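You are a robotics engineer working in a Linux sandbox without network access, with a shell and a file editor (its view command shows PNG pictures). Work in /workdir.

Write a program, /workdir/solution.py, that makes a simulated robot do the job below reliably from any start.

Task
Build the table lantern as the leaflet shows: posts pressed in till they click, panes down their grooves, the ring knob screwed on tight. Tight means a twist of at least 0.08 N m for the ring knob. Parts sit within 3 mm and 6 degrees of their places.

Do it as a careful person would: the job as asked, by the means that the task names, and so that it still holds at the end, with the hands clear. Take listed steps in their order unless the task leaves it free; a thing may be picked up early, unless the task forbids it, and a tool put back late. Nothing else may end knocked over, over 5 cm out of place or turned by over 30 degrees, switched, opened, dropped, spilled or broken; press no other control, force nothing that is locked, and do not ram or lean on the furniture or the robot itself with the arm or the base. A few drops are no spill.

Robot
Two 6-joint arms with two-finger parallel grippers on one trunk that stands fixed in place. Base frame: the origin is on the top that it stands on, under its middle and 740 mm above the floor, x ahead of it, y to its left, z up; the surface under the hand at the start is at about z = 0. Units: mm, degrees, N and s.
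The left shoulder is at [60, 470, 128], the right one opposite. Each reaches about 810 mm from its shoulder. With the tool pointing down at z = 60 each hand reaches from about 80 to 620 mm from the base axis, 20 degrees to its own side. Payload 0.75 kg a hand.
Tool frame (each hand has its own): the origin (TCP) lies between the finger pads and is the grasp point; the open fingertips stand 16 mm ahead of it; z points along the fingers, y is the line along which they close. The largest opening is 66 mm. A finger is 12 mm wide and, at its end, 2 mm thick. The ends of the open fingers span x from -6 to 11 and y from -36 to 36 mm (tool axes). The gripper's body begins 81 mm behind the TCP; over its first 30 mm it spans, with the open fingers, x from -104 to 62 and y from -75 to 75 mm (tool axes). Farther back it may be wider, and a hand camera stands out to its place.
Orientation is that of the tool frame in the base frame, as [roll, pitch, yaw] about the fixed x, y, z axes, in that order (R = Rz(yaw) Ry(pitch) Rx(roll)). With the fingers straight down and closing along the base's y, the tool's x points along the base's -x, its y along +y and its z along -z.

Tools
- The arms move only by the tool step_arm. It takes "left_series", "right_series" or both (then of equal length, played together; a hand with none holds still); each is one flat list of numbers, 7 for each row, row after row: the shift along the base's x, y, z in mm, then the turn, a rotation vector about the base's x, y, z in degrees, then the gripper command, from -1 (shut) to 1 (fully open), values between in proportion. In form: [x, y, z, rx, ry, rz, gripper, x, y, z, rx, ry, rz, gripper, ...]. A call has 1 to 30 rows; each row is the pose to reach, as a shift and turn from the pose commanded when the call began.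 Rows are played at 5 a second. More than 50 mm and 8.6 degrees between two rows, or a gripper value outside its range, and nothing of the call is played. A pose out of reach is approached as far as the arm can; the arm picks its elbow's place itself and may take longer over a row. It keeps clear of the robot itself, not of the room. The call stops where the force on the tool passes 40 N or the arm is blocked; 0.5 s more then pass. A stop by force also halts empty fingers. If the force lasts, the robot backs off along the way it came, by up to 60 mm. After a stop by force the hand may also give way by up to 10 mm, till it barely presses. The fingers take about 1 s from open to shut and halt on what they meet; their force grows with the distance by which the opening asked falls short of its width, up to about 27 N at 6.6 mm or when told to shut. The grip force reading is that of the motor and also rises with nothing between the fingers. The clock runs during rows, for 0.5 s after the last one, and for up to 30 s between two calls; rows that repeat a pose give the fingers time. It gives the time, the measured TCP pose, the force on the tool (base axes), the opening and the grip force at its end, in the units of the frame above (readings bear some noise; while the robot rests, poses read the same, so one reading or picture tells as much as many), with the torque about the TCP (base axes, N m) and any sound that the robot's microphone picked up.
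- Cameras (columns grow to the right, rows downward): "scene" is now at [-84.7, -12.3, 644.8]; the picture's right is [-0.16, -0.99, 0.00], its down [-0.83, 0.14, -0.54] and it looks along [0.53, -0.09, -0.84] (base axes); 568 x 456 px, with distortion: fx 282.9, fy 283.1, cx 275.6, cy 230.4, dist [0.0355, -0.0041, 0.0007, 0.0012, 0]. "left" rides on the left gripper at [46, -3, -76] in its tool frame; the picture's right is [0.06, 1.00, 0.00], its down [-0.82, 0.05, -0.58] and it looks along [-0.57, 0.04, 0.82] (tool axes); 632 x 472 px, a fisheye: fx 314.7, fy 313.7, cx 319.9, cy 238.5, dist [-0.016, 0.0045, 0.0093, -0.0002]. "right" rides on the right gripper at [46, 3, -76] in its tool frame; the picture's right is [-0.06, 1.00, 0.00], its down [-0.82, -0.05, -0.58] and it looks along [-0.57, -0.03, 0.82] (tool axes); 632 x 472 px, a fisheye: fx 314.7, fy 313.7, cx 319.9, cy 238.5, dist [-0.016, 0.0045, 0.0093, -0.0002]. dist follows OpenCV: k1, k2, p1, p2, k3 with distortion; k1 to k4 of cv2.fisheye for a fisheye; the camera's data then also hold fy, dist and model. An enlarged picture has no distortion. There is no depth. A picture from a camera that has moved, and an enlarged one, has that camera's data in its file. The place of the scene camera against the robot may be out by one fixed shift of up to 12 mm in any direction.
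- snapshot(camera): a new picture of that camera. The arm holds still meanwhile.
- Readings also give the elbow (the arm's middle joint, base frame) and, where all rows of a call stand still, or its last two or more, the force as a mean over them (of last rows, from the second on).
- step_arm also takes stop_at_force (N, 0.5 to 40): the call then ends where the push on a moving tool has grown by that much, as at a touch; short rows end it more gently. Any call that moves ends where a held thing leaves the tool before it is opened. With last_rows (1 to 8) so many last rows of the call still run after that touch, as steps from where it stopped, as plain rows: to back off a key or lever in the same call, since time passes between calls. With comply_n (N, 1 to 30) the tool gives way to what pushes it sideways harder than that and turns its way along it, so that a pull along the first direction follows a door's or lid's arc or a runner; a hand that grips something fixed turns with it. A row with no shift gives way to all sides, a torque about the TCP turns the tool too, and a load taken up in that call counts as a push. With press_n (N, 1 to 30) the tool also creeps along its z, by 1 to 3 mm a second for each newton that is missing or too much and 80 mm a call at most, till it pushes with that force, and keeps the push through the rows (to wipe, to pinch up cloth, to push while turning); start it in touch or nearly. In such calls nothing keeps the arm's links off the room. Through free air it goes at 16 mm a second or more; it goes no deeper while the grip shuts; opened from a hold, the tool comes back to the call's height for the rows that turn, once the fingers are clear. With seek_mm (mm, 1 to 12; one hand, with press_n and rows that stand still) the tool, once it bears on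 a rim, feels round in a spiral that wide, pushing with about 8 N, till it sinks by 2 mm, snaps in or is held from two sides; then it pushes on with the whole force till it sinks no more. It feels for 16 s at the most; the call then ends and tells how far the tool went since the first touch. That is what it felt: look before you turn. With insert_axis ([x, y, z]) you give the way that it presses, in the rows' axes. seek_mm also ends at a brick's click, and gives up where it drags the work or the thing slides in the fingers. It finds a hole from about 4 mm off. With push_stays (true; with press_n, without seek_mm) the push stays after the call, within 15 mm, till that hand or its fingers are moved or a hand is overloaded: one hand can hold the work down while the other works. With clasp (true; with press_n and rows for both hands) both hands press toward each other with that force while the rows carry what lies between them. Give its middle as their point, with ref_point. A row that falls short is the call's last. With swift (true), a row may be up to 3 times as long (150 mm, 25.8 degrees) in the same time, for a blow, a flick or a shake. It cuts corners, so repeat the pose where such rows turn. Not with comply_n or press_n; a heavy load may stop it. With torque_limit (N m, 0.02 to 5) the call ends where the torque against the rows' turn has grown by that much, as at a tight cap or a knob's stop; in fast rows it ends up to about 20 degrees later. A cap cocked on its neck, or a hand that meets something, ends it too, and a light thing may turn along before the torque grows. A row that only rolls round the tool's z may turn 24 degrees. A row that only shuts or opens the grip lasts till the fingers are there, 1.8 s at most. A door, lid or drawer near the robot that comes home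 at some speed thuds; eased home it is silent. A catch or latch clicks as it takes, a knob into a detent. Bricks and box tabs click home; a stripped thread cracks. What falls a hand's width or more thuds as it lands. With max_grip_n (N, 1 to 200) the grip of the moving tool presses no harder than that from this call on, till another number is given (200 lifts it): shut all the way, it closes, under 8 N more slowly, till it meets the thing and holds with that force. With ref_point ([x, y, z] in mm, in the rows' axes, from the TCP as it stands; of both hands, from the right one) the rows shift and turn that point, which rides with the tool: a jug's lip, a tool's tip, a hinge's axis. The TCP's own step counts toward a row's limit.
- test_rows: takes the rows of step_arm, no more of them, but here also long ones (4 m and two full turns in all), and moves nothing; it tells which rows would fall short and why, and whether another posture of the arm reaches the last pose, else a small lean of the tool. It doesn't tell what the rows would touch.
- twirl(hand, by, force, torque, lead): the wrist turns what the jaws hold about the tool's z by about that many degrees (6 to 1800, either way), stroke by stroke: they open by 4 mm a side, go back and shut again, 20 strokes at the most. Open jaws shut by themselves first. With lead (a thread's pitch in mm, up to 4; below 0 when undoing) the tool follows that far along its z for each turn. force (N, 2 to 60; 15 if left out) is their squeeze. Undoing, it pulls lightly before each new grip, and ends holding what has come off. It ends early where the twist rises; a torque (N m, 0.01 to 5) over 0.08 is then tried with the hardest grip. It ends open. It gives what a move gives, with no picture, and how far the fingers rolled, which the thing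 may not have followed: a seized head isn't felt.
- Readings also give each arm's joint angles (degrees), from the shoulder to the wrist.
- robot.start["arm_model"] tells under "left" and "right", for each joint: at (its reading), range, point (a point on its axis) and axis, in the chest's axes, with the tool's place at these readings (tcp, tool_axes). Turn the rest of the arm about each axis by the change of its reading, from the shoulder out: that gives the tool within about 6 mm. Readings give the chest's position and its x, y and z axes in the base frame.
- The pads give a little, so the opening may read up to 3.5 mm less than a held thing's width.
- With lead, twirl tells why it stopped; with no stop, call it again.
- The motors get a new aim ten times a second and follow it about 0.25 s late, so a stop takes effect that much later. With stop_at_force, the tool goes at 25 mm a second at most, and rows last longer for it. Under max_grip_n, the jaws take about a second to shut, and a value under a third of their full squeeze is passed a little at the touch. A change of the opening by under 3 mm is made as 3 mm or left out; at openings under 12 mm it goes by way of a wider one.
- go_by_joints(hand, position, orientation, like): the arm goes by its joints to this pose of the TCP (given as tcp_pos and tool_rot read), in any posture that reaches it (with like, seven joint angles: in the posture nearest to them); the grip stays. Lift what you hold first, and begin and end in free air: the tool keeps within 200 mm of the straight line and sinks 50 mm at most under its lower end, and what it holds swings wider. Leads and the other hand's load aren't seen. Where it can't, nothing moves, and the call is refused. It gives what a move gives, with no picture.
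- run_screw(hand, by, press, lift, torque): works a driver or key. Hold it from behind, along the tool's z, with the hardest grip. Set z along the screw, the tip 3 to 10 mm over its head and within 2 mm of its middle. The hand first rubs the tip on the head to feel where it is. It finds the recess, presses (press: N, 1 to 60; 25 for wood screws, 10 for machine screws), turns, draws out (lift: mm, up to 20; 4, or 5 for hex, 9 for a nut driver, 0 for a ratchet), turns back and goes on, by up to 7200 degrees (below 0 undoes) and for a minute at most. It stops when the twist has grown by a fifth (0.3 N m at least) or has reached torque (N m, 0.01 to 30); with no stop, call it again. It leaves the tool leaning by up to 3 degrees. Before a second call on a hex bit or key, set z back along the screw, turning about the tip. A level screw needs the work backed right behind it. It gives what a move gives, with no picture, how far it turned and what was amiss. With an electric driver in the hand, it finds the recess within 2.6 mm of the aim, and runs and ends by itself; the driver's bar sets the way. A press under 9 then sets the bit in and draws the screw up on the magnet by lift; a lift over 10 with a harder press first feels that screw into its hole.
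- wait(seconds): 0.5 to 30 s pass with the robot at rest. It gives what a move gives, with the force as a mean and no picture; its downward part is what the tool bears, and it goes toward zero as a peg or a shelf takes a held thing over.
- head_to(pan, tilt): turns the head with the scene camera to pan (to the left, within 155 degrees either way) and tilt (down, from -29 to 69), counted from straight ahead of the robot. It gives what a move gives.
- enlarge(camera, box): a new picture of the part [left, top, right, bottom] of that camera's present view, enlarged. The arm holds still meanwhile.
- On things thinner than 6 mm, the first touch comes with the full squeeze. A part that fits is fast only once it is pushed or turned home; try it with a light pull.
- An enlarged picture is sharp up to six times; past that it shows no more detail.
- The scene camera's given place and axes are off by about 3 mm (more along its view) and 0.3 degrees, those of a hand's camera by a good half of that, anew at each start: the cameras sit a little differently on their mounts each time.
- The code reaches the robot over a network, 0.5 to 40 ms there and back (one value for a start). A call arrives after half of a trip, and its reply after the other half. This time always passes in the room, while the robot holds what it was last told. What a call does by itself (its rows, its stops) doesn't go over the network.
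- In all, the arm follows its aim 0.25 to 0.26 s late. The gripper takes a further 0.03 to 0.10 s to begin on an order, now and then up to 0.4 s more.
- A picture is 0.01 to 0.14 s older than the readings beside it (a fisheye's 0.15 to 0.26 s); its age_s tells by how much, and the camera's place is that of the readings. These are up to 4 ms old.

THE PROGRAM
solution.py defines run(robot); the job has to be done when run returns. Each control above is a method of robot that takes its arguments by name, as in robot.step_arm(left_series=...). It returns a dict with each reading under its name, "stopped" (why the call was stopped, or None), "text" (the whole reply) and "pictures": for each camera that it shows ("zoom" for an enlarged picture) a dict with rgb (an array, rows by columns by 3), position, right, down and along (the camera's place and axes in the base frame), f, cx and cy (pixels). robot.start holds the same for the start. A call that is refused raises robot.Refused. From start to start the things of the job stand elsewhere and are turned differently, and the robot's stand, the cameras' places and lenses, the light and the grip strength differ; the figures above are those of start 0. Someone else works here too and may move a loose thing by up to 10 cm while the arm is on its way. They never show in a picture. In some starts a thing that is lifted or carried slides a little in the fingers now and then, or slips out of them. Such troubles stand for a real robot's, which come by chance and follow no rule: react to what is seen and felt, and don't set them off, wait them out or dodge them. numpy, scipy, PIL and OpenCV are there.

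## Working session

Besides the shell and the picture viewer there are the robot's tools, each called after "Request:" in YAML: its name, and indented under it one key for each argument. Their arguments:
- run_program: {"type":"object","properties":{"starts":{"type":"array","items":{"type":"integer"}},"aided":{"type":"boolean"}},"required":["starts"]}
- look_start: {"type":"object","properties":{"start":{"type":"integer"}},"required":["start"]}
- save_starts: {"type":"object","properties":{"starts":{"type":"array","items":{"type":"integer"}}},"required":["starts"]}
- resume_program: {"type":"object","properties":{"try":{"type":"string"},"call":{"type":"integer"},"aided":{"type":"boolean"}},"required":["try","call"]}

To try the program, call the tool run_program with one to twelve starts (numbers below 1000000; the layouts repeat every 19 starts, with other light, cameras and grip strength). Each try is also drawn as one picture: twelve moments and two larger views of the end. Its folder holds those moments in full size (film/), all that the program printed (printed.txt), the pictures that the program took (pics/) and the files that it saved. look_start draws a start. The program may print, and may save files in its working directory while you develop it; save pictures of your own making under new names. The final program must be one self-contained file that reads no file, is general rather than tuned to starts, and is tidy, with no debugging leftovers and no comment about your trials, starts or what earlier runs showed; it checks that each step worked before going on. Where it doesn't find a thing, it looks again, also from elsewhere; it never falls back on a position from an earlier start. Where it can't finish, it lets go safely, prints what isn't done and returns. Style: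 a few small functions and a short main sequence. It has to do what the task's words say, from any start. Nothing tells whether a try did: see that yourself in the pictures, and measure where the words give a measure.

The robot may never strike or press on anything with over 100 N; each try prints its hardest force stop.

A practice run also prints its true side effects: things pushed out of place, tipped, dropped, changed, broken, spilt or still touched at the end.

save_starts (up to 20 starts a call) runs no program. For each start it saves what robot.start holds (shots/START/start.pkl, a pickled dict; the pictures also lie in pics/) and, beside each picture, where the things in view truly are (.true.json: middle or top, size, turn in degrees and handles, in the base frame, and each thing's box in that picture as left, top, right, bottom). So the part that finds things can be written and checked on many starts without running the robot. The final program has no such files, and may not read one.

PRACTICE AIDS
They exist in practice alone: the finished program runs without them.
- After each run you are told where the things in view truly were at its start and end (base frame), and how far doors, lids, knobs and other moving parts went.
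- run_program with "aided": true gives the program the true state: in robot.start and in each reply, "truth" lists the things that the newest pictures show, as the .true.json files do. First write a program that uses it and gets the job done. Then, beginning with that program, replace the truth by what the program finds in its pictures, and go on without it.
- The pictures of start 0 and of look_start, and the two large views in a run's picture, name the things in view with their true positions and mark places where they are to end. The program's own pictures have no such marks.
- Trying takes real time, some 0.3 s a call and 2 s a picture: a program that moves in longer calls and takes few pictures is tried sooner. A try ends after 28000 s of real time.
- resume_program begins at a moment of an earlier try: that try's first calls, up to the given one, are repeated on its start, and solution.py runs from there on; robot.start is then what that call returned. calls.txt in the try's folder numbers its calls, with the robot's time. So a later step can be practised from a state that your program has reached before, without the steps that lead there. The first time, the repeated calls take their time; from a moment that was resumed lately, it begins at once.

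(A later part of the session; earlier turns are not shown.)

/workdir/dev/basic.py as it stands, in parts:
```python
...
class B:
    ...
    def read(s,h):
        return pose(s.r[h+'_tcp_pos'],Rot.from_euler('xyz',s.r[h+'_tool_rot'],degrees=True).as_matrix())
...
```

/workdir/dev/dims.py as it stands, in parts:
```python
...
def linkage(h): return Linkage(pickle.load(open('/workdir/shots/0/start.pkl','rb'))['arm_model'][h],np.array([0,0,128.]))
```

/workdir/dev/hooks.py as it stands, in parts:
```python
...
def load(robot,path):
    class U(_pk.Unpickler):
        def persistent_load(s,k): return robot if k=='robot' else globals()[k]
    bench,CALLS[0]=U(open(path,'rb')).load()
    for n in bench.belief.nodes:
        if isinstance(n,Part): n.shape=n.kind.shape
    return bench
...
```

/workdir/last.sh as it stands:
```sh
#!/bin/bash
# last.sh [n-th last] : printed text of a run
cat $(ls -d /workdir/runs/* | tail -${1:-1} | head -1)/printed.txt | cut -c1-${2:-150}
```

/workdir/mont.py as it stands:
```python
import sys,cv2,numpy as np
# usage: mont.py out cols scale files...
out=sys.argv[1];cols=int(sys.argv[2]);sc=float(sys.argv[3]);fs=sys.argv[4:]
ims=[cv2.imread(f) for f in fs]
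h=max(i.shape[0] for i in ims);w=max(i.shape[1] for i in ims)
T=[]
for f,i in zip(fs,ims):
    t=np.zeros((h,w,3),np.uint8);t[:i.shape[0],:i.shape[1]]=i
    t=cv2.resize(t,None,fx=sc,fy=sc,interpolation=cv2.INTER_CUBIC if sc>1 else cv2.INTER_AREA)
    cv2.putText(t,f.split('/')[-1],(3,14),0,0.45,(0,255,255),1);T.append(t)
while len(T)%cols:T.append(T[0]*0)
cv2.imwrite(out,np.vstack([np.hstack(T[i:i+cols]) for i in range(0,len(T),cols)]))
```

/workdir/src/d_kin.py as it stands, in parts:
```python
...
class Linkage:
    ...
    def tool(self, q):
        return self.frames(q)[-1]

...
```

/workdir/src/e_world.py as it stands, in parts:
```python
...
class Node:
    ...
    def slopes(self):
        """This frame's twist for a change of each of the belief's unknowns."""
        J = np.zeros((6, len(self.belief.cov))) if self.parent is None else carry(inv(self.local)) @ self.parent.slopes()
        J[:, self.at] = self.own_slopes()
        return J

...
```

```bash
cd /workdir; ./last.sh | head -60
```

```text
  [000 c3] left>left 0.79 n162 d[-0.3 -1.   0.8  0.1  0.1 -0. ] chi1 sd[0.2 0.2 0.7 0.2 0.2 0.2]
  [001 c6] right>right 0.86 n169 d[ 0.5 -1.9 -0.5  0.3 -0.2  0.1] chi3 sd[0.2 0.2 0.7 0.2 0.2 0.2]
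  [002 c7] scene>base 0.80 n650 d[ 5.6 -4.7  0.2 -0.2 -0.1  0.3] chi1 sd[0.9 0.7 2.4 0.3 0.3 0.4]
  [003 c8] scene>top frame 0.84 n740 d[-2.2  0.2 -1.2  0.2  0.1  0.4] chi1 sd[0.5 0.5 1.5 0.2 0.3 0.3]
  [004 c9] scene>roof 0.87 n777 d[ 1.3  0.6 -0.3  0.1 -0.3 -0.3] chi1 sd[0.8 0.6 1.2 0.2 0.2 0.3]
  [005 c10] scene>candle 0.92 n203 d[-1.9  0.9 -3.2  0.3  0.5 -2.3] chi15 sd[0.7 0.4 1.1 0.2 0.2 1.9]
  [006 c11] scene>post board 0.74 n978 d[-0.4  0.7 -0.2  0.  -0.   0.4] chi0 sd[0.9 0.4 1.4 0.1 0.2 0.2]
  [007 c12] scene>pane board 0.68 n1659 d[-0.2 -0.  -0.5 -0.1  0.3 -0.1] chi7 sd[0.7 0.9 1.2 0.1 0.1 0.3]
  [008 c13] scene>ring knob 0.86 n223 d[-0.4  0.2 -0.1 -0.   0.  -0.2] chi0 sd[0.4 1.2 1.9 0.4 0.6 1.3]
  [009 c15] left>pane board 0.71 n795 d[-23.4  12.8   1.2   2.    4.6   2.5] chi23 sd[0.5 0.6 1.3 0.5 0.4 0.4]
  [010 c17] left>pane board 0.67 n1663 d[0.7 1.4 0.1 1.1 1.1 0.4] chi9 sd[0.3 0.5 0.6 0.4 0.2 0.2]
  [011 c20] right>roof 0.81 n771 d[-17.7   6.8   2.1   1.7   2.4   0.8] chi6 sd[0.3 0.3 1.1 0.4 0.4 0.2]
  [012 c22] right>roof 0.85 n878 d[-1.1  0.  -0.6  0.5  0.3  0.1] chi2 sd[0.2 0.2 0.6 0.3 0.3 0.2]
SAVED survey at call 23 clock 39.3
== candle 2.9579382785343804 0.3 [  -0.9   -5.4   60.2 -132.7 -111.3  -11.6]
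  [013 c25] right>candle 0.95 n132 d[ 2.8 -2.7  1.  -0.6 -0.1  0.1] chi4 sd[0.3 0.1 0.3 0.1 0.2 1.7]
  [014 c27] right>candle 0.95 n102 d[-0.3 -0.  -0.6  0.1  0.2  0.9] chi2 sd[0.3 0.2 0.2 0.1 0.2 1.5]
  [015 c30] right>candle 0.96 n173 d[ 0.5 -0.1 -0.9 -0.  -0.   1.4] chi3 sd[0.1 0.1 0.1 0.1 0.1 1.4]
gap 38.5 hold error [ 0.7  0.4  0.  -0.   0.  -0.3]
  [016 c33] right>candle 0.92 n168 d[ 0.1 -0.2  0.3 -0.1  0.   1. ] chi0 sd[0.2 0.2 0.2 0.2 0.2 2.6]
  [017 c34] scene>candle 0.91 n71 d[-0.3 -0.   1.6  0.1  0.1 -0.1] chi3 sd[0.7 0.4 1.2 0.3 0.3 2.5]
held [ 0.7  0.2  0.3 -0.2  0.1  0.1] 38.5
  [018 c36] right>base 0.77 n502 d[-0.   1.4 -0.   0.3 -0.4  0.2] chi2 sd[0.2 0.2 0.6 0.3 0.3 0.2]
  [019 c36] right>candle 0.90 n145 d[ 0.1  0.2  0.1  0.1 -0.1  0.3] chi1 sd[0.2 0.1 0.2 0.1 0.2 2.3]
  [020 c37] scene>base 0.78 n705 d[-0.6  0.4  1.3  0.   0.  -0. ] chi2 sd[0.4 0.3 0.8 0.1 0.1 0.2]
  [021 c37] scene>candle 0.81 n120 d[ 0.4 -0.8  0.6 -0.6  0.3 -0.3] chi8 sd[0.2 0.4 1.  0.3 0.2 2.3]
hover [ 0.4 -0.2 15.5 -0.3 -0.1  0.2]
  [022 c44] right>base 0.80 n574 d[ 0.1  0.7  0.1  0.  -0.2  0. ] chi2 sd[0.2 0.2 0.4 0.2 0.2 0.1]
  [023 c44] right>candle 0.88 n142 d[ 0.1 -0.   0.2 -0.  -0.1 -0.7] chi1 sd[0.2 0.1 0.1 0.1 0.2 2.1]
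  [024 c45] scene>base 0.77 n686 d[-0.6  0.3  1.2  0.   0.1  0. ] chi3 sd[0.3 0.3 0.8 0.1 0.1 0.2]
  [025 c45] scene>candle 0.80 n128 d[-0.1 -0.9 -0.1 -0.5  0.1 -0.3] chi9 sd[0.2 0.4 0.8 0.2 0.2 2.1]
hover [-0.1 -0.6 15.6 -0.3  0.   0.2]
hover [ 1.  -0.7 15.8 -0.4 -0.3  0.2]
enter [ 0.4  1.3  9.8  0.2  0.2 -0.1] [-0.6, -0.2, 0.6]
down 0 [-1.   0.3 -0.7  0.2  0.  -0. ] [0.5, 2.8, 2.4]
down -5 [-0.8  0.3 -0.7 -0.1 -0.4 -0.1] [0.5, 3.6, 9.5]
down -10 [-0.6  0.2 -0.8 -0.  -0.4 -0.1] [0.1, -4.1, 11.9]
  [026 c55] right>base 0.79 n728 d[ 0.1 -0.4 -0.   0.2 -0.7 -0.1] chi8 sd[0.2 0.2 0.4 0.2 0.2 0.2]
  [027 c56] right>candle 0.90 n96 d[-0.2  1.  -0.6  0.7 -0.2 -0.2] chi2 sd[0.7 0.7 0.2 0.6 0.6 1. ]
  [028 c57] scene>base 0.78 n843 d[-0.2  0.1  0.4 -0.  -0.2  0. ] chi3 sd[0.3 0.2 0.7 0.1 0.1 0.1]
  [029 c57] scene>candle 0.97 n92 d[-0.6  0.3 -0.  -0.2  0.3 -0.2] chi2 sd[0.5 0.8 0.8 0.6 0.5 1. ]
left at [-0.5  0.2 -0.8 -0.1  0.  -0. ]
   truth [([211.0, 25.0, 59.0], 99.0, 0)]
SAVED candle at call 58 clock 81.5
== post 2.5701368052520235 0.1 [   4.5    0.    90.6   -0.  -175.    -0. ]
  [030 c60] left>post board 0.79 n929 d[ 2.3  2.  -0.5  0.4  0.   0.6] chi3 sd[0.5 0.3 0.8 0.2 0.2 0.2]
  [031 c61] left>post 0.88 n533 d[ 0.   0.1  0.1 -0.   0.1  0.1] chi0 sd[0.3 0.1 0.5 0.1 0.2 0.3]
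  [032 c63] left>post 0.86 n362 d[ 0.7 -0.1 -0.8 -0.1  0.1  0. ] chi3 sd[0.3 0.1 0.4 0.1 0.1 0.2]
  [033 c66] left>post 0.88 n346 d[-0.1 -0.6  0.1  0.1 -0.1 -0.1] chi1 sd[0.3 0.1 0.3 0.1 0.2 0.3]
gap 15.3 hold error [-0.2 -0.2  1.3  0.1  0.1  0.2]
  [034 c69] left>post 0.83 n327 d[ 0.3  0.2  0.5  0.1 -0.2  0.1] chi1 sd[0.4 0.2 0.3 0.1 0.2 0.7]
  [035 c70] scene>post 0.00 n0 d[ 0. -0.  0.  0. -0. -0.] chi0 sd[1.1 0.8 1.2 0.3 0.4 0.8]
held [-0.2 -0.3  1.7  0.2  0.2  0.3] 15.3
  [036 c72] left>base 0.82 n619 d[-0.3 -1.8  3.5 -0.3  0.3  0.3] chi2 sd[0.3 0.2 0.7 0.3 0.3 0.2]
  [037 c72] left>post 0.80 n320 d[-0.1 -0.   0.2 -0.  -0.  -0.1] chi0 sd[0.3 0.2 0.3 0.1 0.2 0.5]
  [038 c73] scene>base 0.78 n710 d[-0.2  0.2  0.7 -0.  -0.1  0. ] chi2 sd[0.3 0.2 0.6 0.1 0.1 0.1]
  [039 c73] scene>post 0.77 n157 d[-0.2  0.1  0.2 -0.1 -0.2  0.1] chi0 sd[0.3 0.4 1.  0.3 0.3 0.5]
hover [ 1.9 -1.4 20.  -0.4 -0.8  0.1]
  [040 c80] left>base 0.82 n572 d[ 0.2 -0.1  0.2  0.1  0.2  0. ] chi1 sd[0.2 0.1 0.5 0.2 0.3 0.1]
  [041 c80] left>post 0.83 n326 d[-0.1 -0.   0.1 -0.  -0.  -0. ] chi0 sd[0.2 0.1 0.2 0.1 0.1 0.4]
```

```bash
cd /workdir; cat > fits.sh <<'E'
#!/bin/bash
# fits.sh run cols scale n1 n2 ...
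d=$(ls -d /workdir/runs/$1*); c=$2; s=$3; shift 3; f=""
for n in "$@"; do f="$f $d/fits/$(printf %03d $n).jpg"; done
python3 /workdir/mont.py /tmp/m.png $c $s $f
E
chmod +x fits.sh; ./fits.sh 014 4 0.7 22 25 33 40 42 43 9 10
cat > dev/an3.py <<'E'
exec(open('/workdir/dev/dims.py').read())
import glob
LOG,M=pickle.load(open(sorted(glob.glob('runs/*/log.pkl'))[-1],'rb'));K=linkage('left')
for m in M:
    if m['force'][2]>4:
        T=K.tool(m['reading']);tau=K.slopes(m['reading']).T@np.r_[T[:3,:3].T@m['force']/1000,T[:3,:3].T@m['torque']*np.pi/180]*180/np.pi
        print(m['h'][0],m['call'],m['aim']-m['reading']-m['sag'],tau,m['force'])
E
python3 dev/an3.py
```

```text
r 50 [ 0.34  1.25 -0.15 -0.32  0.07 -0.09] [ 0.26 -4.94 -3.49  0.48 -0.51  0.06] [0.5, 3.6, 9.5]
r 51 [ 0.34  1.3  -0.3  -0.24 -0.91 -0.1 ] [-0.64 -5.62 -2.12 -0.03  1.23  0.07] [0.1, -4.1, 11.9]
l 67 [ 0.21  0.41  0.3  -0.13  0.04  0.2 ] [-0.3  -0.98 -1.74 -0.1  -0.25 -0.02] [-0.2, -2.1, 4.7]
l 88 [-0.25  0.4   0.56  0.18 -0.22  0.4 ] [-0.12 -1.87 -1.2  -0.05  0.25 -0.03] [-0.3, -0.3, 5.0]
l 89 [-0.25  0.84  0.89  0.15 -0.46  0.32] [ 0.35 -4.06 -2.53  0.18  0.45 -0.03] [0.6, 0.4, 10.4]
l 90 [-0.22  1.37  1.11  0.07 -0.43  0.32] [ 0.44 -5.23 -3.32  0.25  0.46 -0.03] [0.8, 0.5, 13.2]
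l 91 [-0.27  1.73  1.38 -0.29 -0.92  0.11] [ 0.49 -7.67 -4.31  0.46  0.9  -0.08] [-0.1, 2.7, 18.9]
l 92 [-0.33  2.5   1.19 -0.02 -1.03 -0.18] [  0.54 -10.19  -4.66   0.41   2.    -0.06] [-1.8, 7.1, 25.5]
l 93 [-0.31  3.01  1.38  0.23 -1.4  -0.58] [  0.38 -10.19  -3.9    0.42   2.52   0.02] [-3.1, 9.6, 25.6]
l 94 [-0.34  2.91  1.45  0.1  -1.15 -0.39] [  0.66 -10.33  -4.71   0.55   1.98   0.03] [-1.4, 7.3, 25.9]
l 95 [-0.29  2.97  1.21  0.01 -0.75 -0.38] [ 0.67 -9.84 -5.08  0.5   1.36  0.01] [-0.4, 5.0, 24.4]
l 96 [-0.38  2.27  1.01 -0.12  0.03 -0.36] [ 0.37 -7.33 -4.63  0.39  0.33  0.01] [0.7, 0.6, 17.8]
```

View /tmp/m.png

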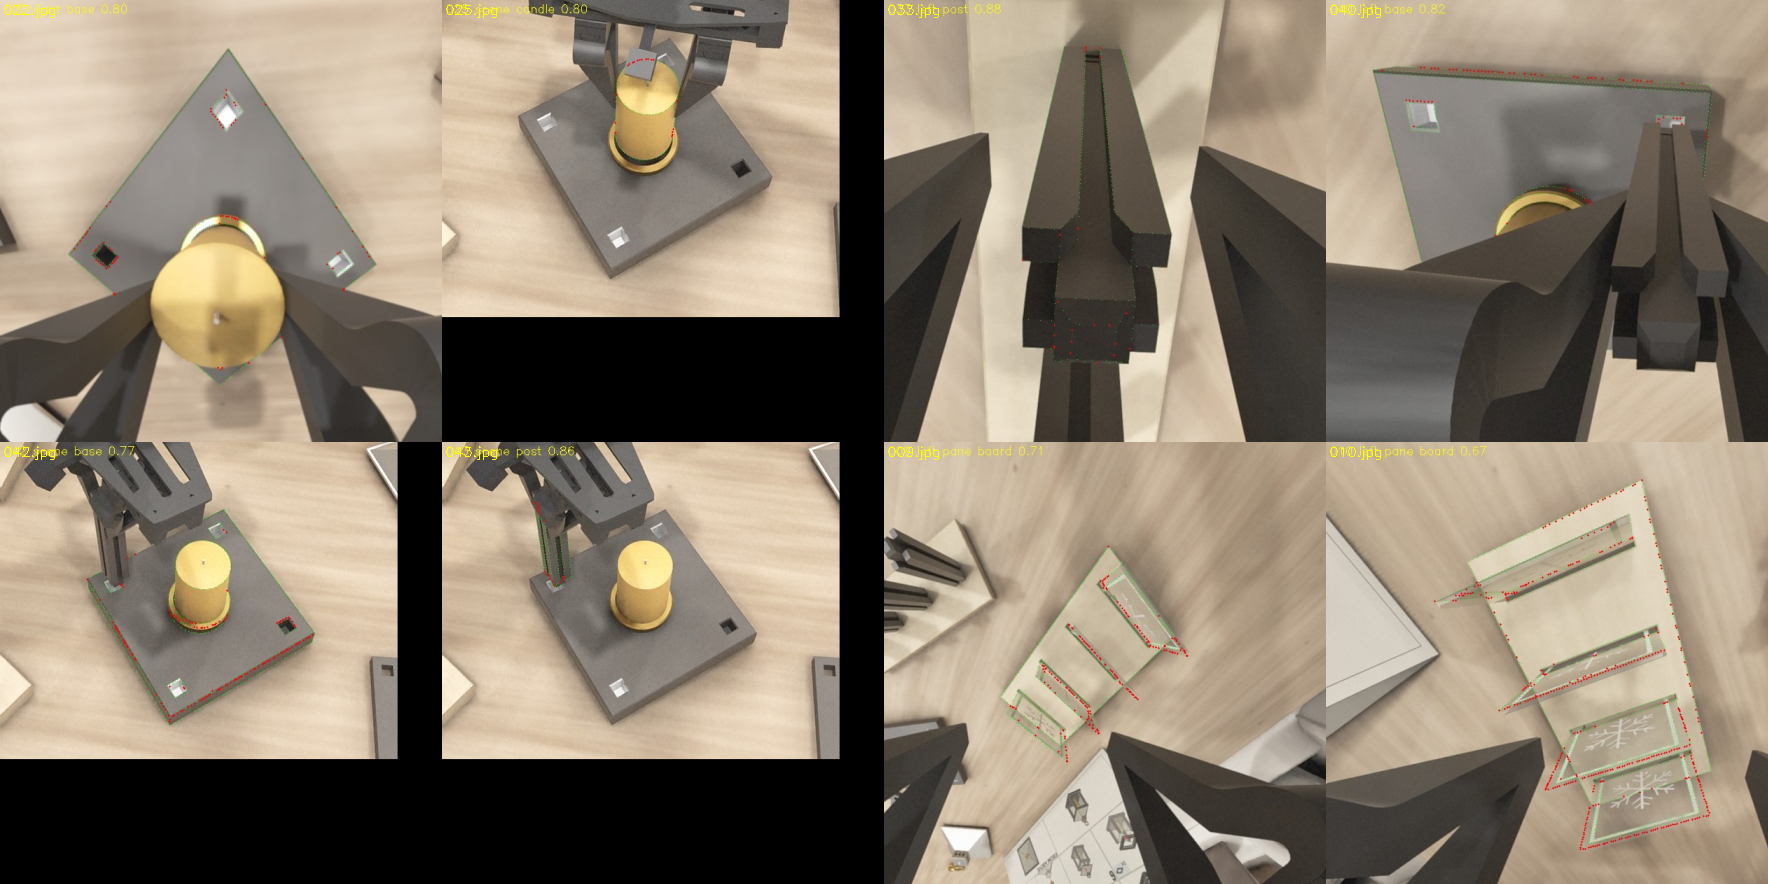

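```bash
cd /workdir && ls && ls src dev runs | head -80 && wc -l src/*.py && cat src/a_geo.py src/b_shapes.py src/b2_parts.py
```

```text
build.py
dev
fits.sh
last.sh
mont.py
pics
runs
shots
solution.py
src
start0
dev:
__pycache__
an2.py
an2b.py
an3.py
basic.py
dims.py
dims2.py
dims3.py
dims4.py
hooks.py
lay.py
plot.py
selfcol.py
selfcol2.py
selfcol3.py
side.py
stiff.py
x1.py
x2.py
x3.py
x4.py

runs:
002_start0
003_start0
004_start0
005_start0
006_start1
007_start1
008_start4
009_start2
010_start3
011_start3
012_start3
013_start3
014_start3

src:
a_geo.py
b2_parts.py
b_shapes.py
c_vision.py
d_kin.py
e_world.py
f_arm.py
g_plan.py
h_parts.py
j_job.py
   68 src/a_geo.py
   91 src/b2_parts.py
   65 src/b_shapes.py
  151 src/c_vision.py
   57 src/d_kin.py
  165 src/e_world.py
  139 src/f_arm.py
   95 src/g_plan.py
   83 src/h_parts.py
   89 src/j_job.py
 1003 total
import contextlib
import dataclasses
import functools
import itertools

import cv2
import numpy as np
from scipy.linalg import block_diag
from scipy.sparse.csgraph import dijkstra
from scipy.spatial import ConvexHull
from scipy.spatial.distance import cdist
from scipy.spatial.transform import Rotation

inv, norm = np.linalg.inv, np.linalg.norm


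class Trouble(Exception):
    """A step did not work out."""


# ---------------------------------------------------------------- poses (4 x 4, mm and degrees)

def shift(x=0.0, y=0.0, z=0.0):
    T = np.eye(4)
    T[:3, 3] = x, y, z
    return T


def turn(x=0.0, y=0.0, z=0.0):
    T = np.eye(4)
    T[:3, :3] = Rotation.from_rotvec([x, y, z], degrees=True).as_matrix()
    return T


def pose_of(twist):
    return shift(*twist[:3]) @ turn(*twist[3:])


def twist_of(T):
    return np.r_[T[:3, 3], Rotation.from_matrix(T[:3, :3]).as_rotvec(degrees=True)]


def apply(T, points):
    """Points of frame T in its parent frame; T may be a stack of poses."""
    moved = np.asarray(points, float) @ np.swapaxes(T[..., :3, :3], -1, -2)
    return moved + (T[:3, 3] if T.ndim == 2 else T[..., None, :3, 3])


def between(A, B, share):
    """The pose that share of the way from A to B."""
    return A @ pose_of(share * twist_of(inv(A) @ B))


def yaw_of(T):
    return np.degrees(np.arctan2(T[1, 0], T[0, 0]))


def carry(T):
    """The 6 x 6 matrix that turns a small twist in frame T into one in T's parent frame."""
    A = np.kron(np.eye(2), T[:3, :3])
    A[:3, 3:] = np.radians(np.cross(T[:3, 3], T[:3, :3].T).T)
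    return A


def spread(mm, degrees):
    """Covariance of a twist with these standard deviations."""
    return np.diag(np.r_[np.broadcast_to(mm, 3), np.broadcast_to(degrees, 3)] ** 2.0)


# ---------------------------------------------------------------- shapes of the parts

class Shape:
    """Points along the edges that pictures show, convex solids that hide, and boxes to keep clear of."""

    def __init__(self):
        self.solids, self.boxes = [], []
        self.points, self.along = np.zeros((0, 3)), np.zeros((0, 3))
        self.faces, self.round = np.zeros((0, 2, 3)), np.zeros(0, bool)

    def edge(self, a, b, faces=np.zeros((2, 3)), is_round=False):
        n = int(np.ceil(norm(b - a) / 1.5))
        self.points = np.vstack([self.points, a + np.outer((np.arange(n) + 0.5) / n, b - a)])
        self.along = np.vstack([self.along, np.tile((b - a) / norm(b - a), (n, 1))])
        self.faces = np.concatenate([self.faces, np.tile(faces, (n, 1, 1))])
        self.round = np.r_[self.round, [is_round] * n]

    def outline(self, corners):
        for a, b in zip(corners, np.roll(corners, 1, 0)):
            self.edge(a, b)
        return self

    def solid(self, *rings, edges=True):
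        hull = ConvexHull(np.vstack(rings))
        self.solids.append(np.unique(hull.equations.round(6), axis=0))
        for i, neighbours in enumerate(hull.neighbors if edges else ()):
            for j in neighbours[neighbours > i]:
                faces = hull.equations[[i, j], :3]
                if faces[0] @ faces[1] < 0.99999:
                    ends = hull.points[np.intersect1d(hull.simplices[i], hull.simplices[j])]
                    self.edge(*ends, faces, faces[0] @ faces[1] > 0.9)
        return self

    def box(self, half, low, high, x=0.0, y=0.0):
        self.boxes.append((shift(x, y, (low + high) / 2), np.r_[np.broadcast_to(half, 2), (high - low) / 2]))
        return self

    def add(self, other, T=np.eye(4)):
        self.boxes += [(T @ middle, half) for middle, half in other.boxes]
        self.solids += [planes @ inv(T) for planes in other.solids]
        self.points = np.vstack([self.points, apply(T, other.points)])
        self.along = np.vstack([self.along, other.along @ T[:3, :3].T])
        self.faces = np.concatenate([self.faces, other.faces @ T[:3, :3].T])
        self.round = np.r_[self.round, other.round]
        return self

    def hides(self, eye, points):
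        hidden = np.zeros(len(points), bool)
        for planes in self.solids:
            rate = (points - eye) @ planes[:, :3].T
            cross = -(planes[:, :3] @ eye + planes[:, 3] + 0.08) / np.where(rate == 0, 1e-12, rate)
            hidden |= np.where(rate < 0, cross, 0).max(1) < np.where(rate >= 0, cross, 1).min(1).clip(max=1)
        return hidden


def square(half, z, x=0.0, y=0.0):
    """Corners of a level square, or of a rectangle if half is a pair."""
    return np.c_[np.array([[1, 1], [-1, 1], [-1, -1], [1, -1]]) * half + [x, y], [z] * 4].astype(float)


def circle(radius, z, sides=48):
    a = np.arange(sides) * 2 * np.pi / sides
    return np.c_[radius * np.cos(a), radius * np.sin(a), [z] * sides]



def base_shape():
    S = Shape().solid(square(66, 4.5), square(66, 22.9)).outline(square(65, 24))
    S.solid(circle(24, 24), circle(24, 34)).outline(circle(20.6, 34))
    for x, y, _ in square(50, 0):
        S.outline(square(5.77, 24, x, y)).outline(square(4.77, 22.9, x, y))
    return S.box(66, 0, 24).box(20, 24, 34)


def candle_shape():
    return Shape().solid(circle(20, 0), circle(20, 70)).box(18, 0, 70).box(2, 70, 77)


def post_shape():
    S = Shape()
    for yaw in QUARTERS:
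        S.add(Shape().solid(square(3, 0, 5, 5), square(3, 111, 5, 5), square(2.05, 116, 5.95, 5.95)), turn(z=yaw))
    return S.solid(square(4, -13), square(4, 123.2), square(2.2, 125)).box(8, 0, 116).box(4, -13, 125)


def pane_shape():
    S = Shape()
    for half, low, high in ((45.5, 0, 114), (39.5, 4.5, 109.5), (36.5, 7.5, 106.5)):
        S.outline(np.array([[half, 0, low], [half, 0, high], [-half, 0, high], [-half, 0, low]]))
    return S.box((45.5, 1.5), 0, 114)


def frame_shape():
    S = Shape()
    for yaw in QUARTERS:
        bar = Shape().solid(square((61, 10.5), 0, 0, 50.5), square((61, 10.5), 12, 0, 50.5), edges=False)
        for half in (61, 40):
            bar.edge(np.array([half, half, 0.]), np.array([half, half, 12.]))
        S.add(bar.outline(square(4.4, 12, 50, 50)).box((61, 10.5), 0, 12, 0, 50.5), turn(z=yaw))
    for half, z in itertools.product((61, 40), (0, 12)):
        S.outline(square(half, z))
    return S


def roof_shape():
    S = Shape().solid(square(58, 8), square(58, 11)).solid(square(56, 11), square(17, 45))
    S.solid(square(16.9, 45), square(16.9, 66)).solid(circle(3, 66, 24), circle(3, 74.3, 24))
    return S.box(39, 0, 8).box(58, 8, 14).box(40, 14, 30).box(17, 30, 66).box(3, 66, 75)


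def knob_shape():
    S = Shape().solid(circle(12, 0), circle(12, 9), circle(6.7, 14)).outline(circle(4.4, 0, 24))
    rings = [apply(shift(z=29) @ turn(y=a) @ shift(x=13.9), circle(2.95, 0, 16)) for a in range(0, 360, 15)]
    for ring, after in zip(rings, rings[1:] + rings[:1]):
        P, way = Shape().solid(ring, after), (after - ring).mean(0)
        keep = np.abs(P.along @ way) > 0.9 * norm(way)
        P.points, P.along, P.faces, P.round = P.points[keep], P.along[keep], P.faces[keep], P.round[keep] | True
        S.add(P)
    return S.box(11, 0, 12).box((17, 3), 12, 46)


def board_shape(half, height, slot):
    S = Shape().solid(square(half, 0), square(half, height - 0.7), square(np.subtract(half, 0.7), height))
    for x in SLOTS:
        S.outline(square(slot, height, x))
    return S.box(half, 0, height)


@functools.lru_cache(64)
def hand_shape(gap):
    """The gripper in its tool frame; only the fingers' ends have edges."""
    S = Shape()
    for side in (1, -1):
        tip, middle, root = (np.array([[x, side * (gap / 2 + y), z] for x in xs for y in ys]) for xs, ys, z in FINGER)
        S.solid(tip, middle).solid(middle, root, edges=False)
    keep = S.points[:, 2] > -28
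    S.points, S.along, S.faces, S.round = S.points[keep], S.along[keep], S.faces[keep], S.round[keep]
    for half, x, front, back in (((20, 75), 0, -58, -100), ((80, 28), -36, -82, -135), ((36, 36), 0, -82, -235)):
        S.solid(square(half, front, x), square(half, back, x), edges=False)
    return S


def hand_balls(gap):
    """Balls (x, y, z, radius) that cover the gripper in its tool frame, the fingers' first."""
    z = np.r_[14.7, 7, 0, np.arange(-10, -70, -10)]
    xs, ys, zs = (np.array(v) for v in zip(*FINGER))
    outer = gap / 2 + np.interp(-z, -zs, ys[:, 1]) - 1
    balls = [np.c_[np.interp(-z, -zs, x), side * outer, z, np.ones(len(z))] for x in xs.T for side in (1, -1)]
    balls += [[[0, y, -84, 22] for y in (-56, -28, 0, 28, 56)], [[x, 0, -108, 30] for x in (-86, -45, 0)]]
    return np.vstack([*balls, [[50, 0, -76, 15], [0, 0, -150, 38], [0, 0, -200, 38]]])


QUARTERS = 0, 90, 180, 270
SLOTS = -75, -25, 25, 75
FINGER = ((-1.27, 8.58), (0, 1.4), 15.7), ((-16.1, 17.8), (3.65, 20.8), -30), ((-26, 25), (5, 28), -58)
```

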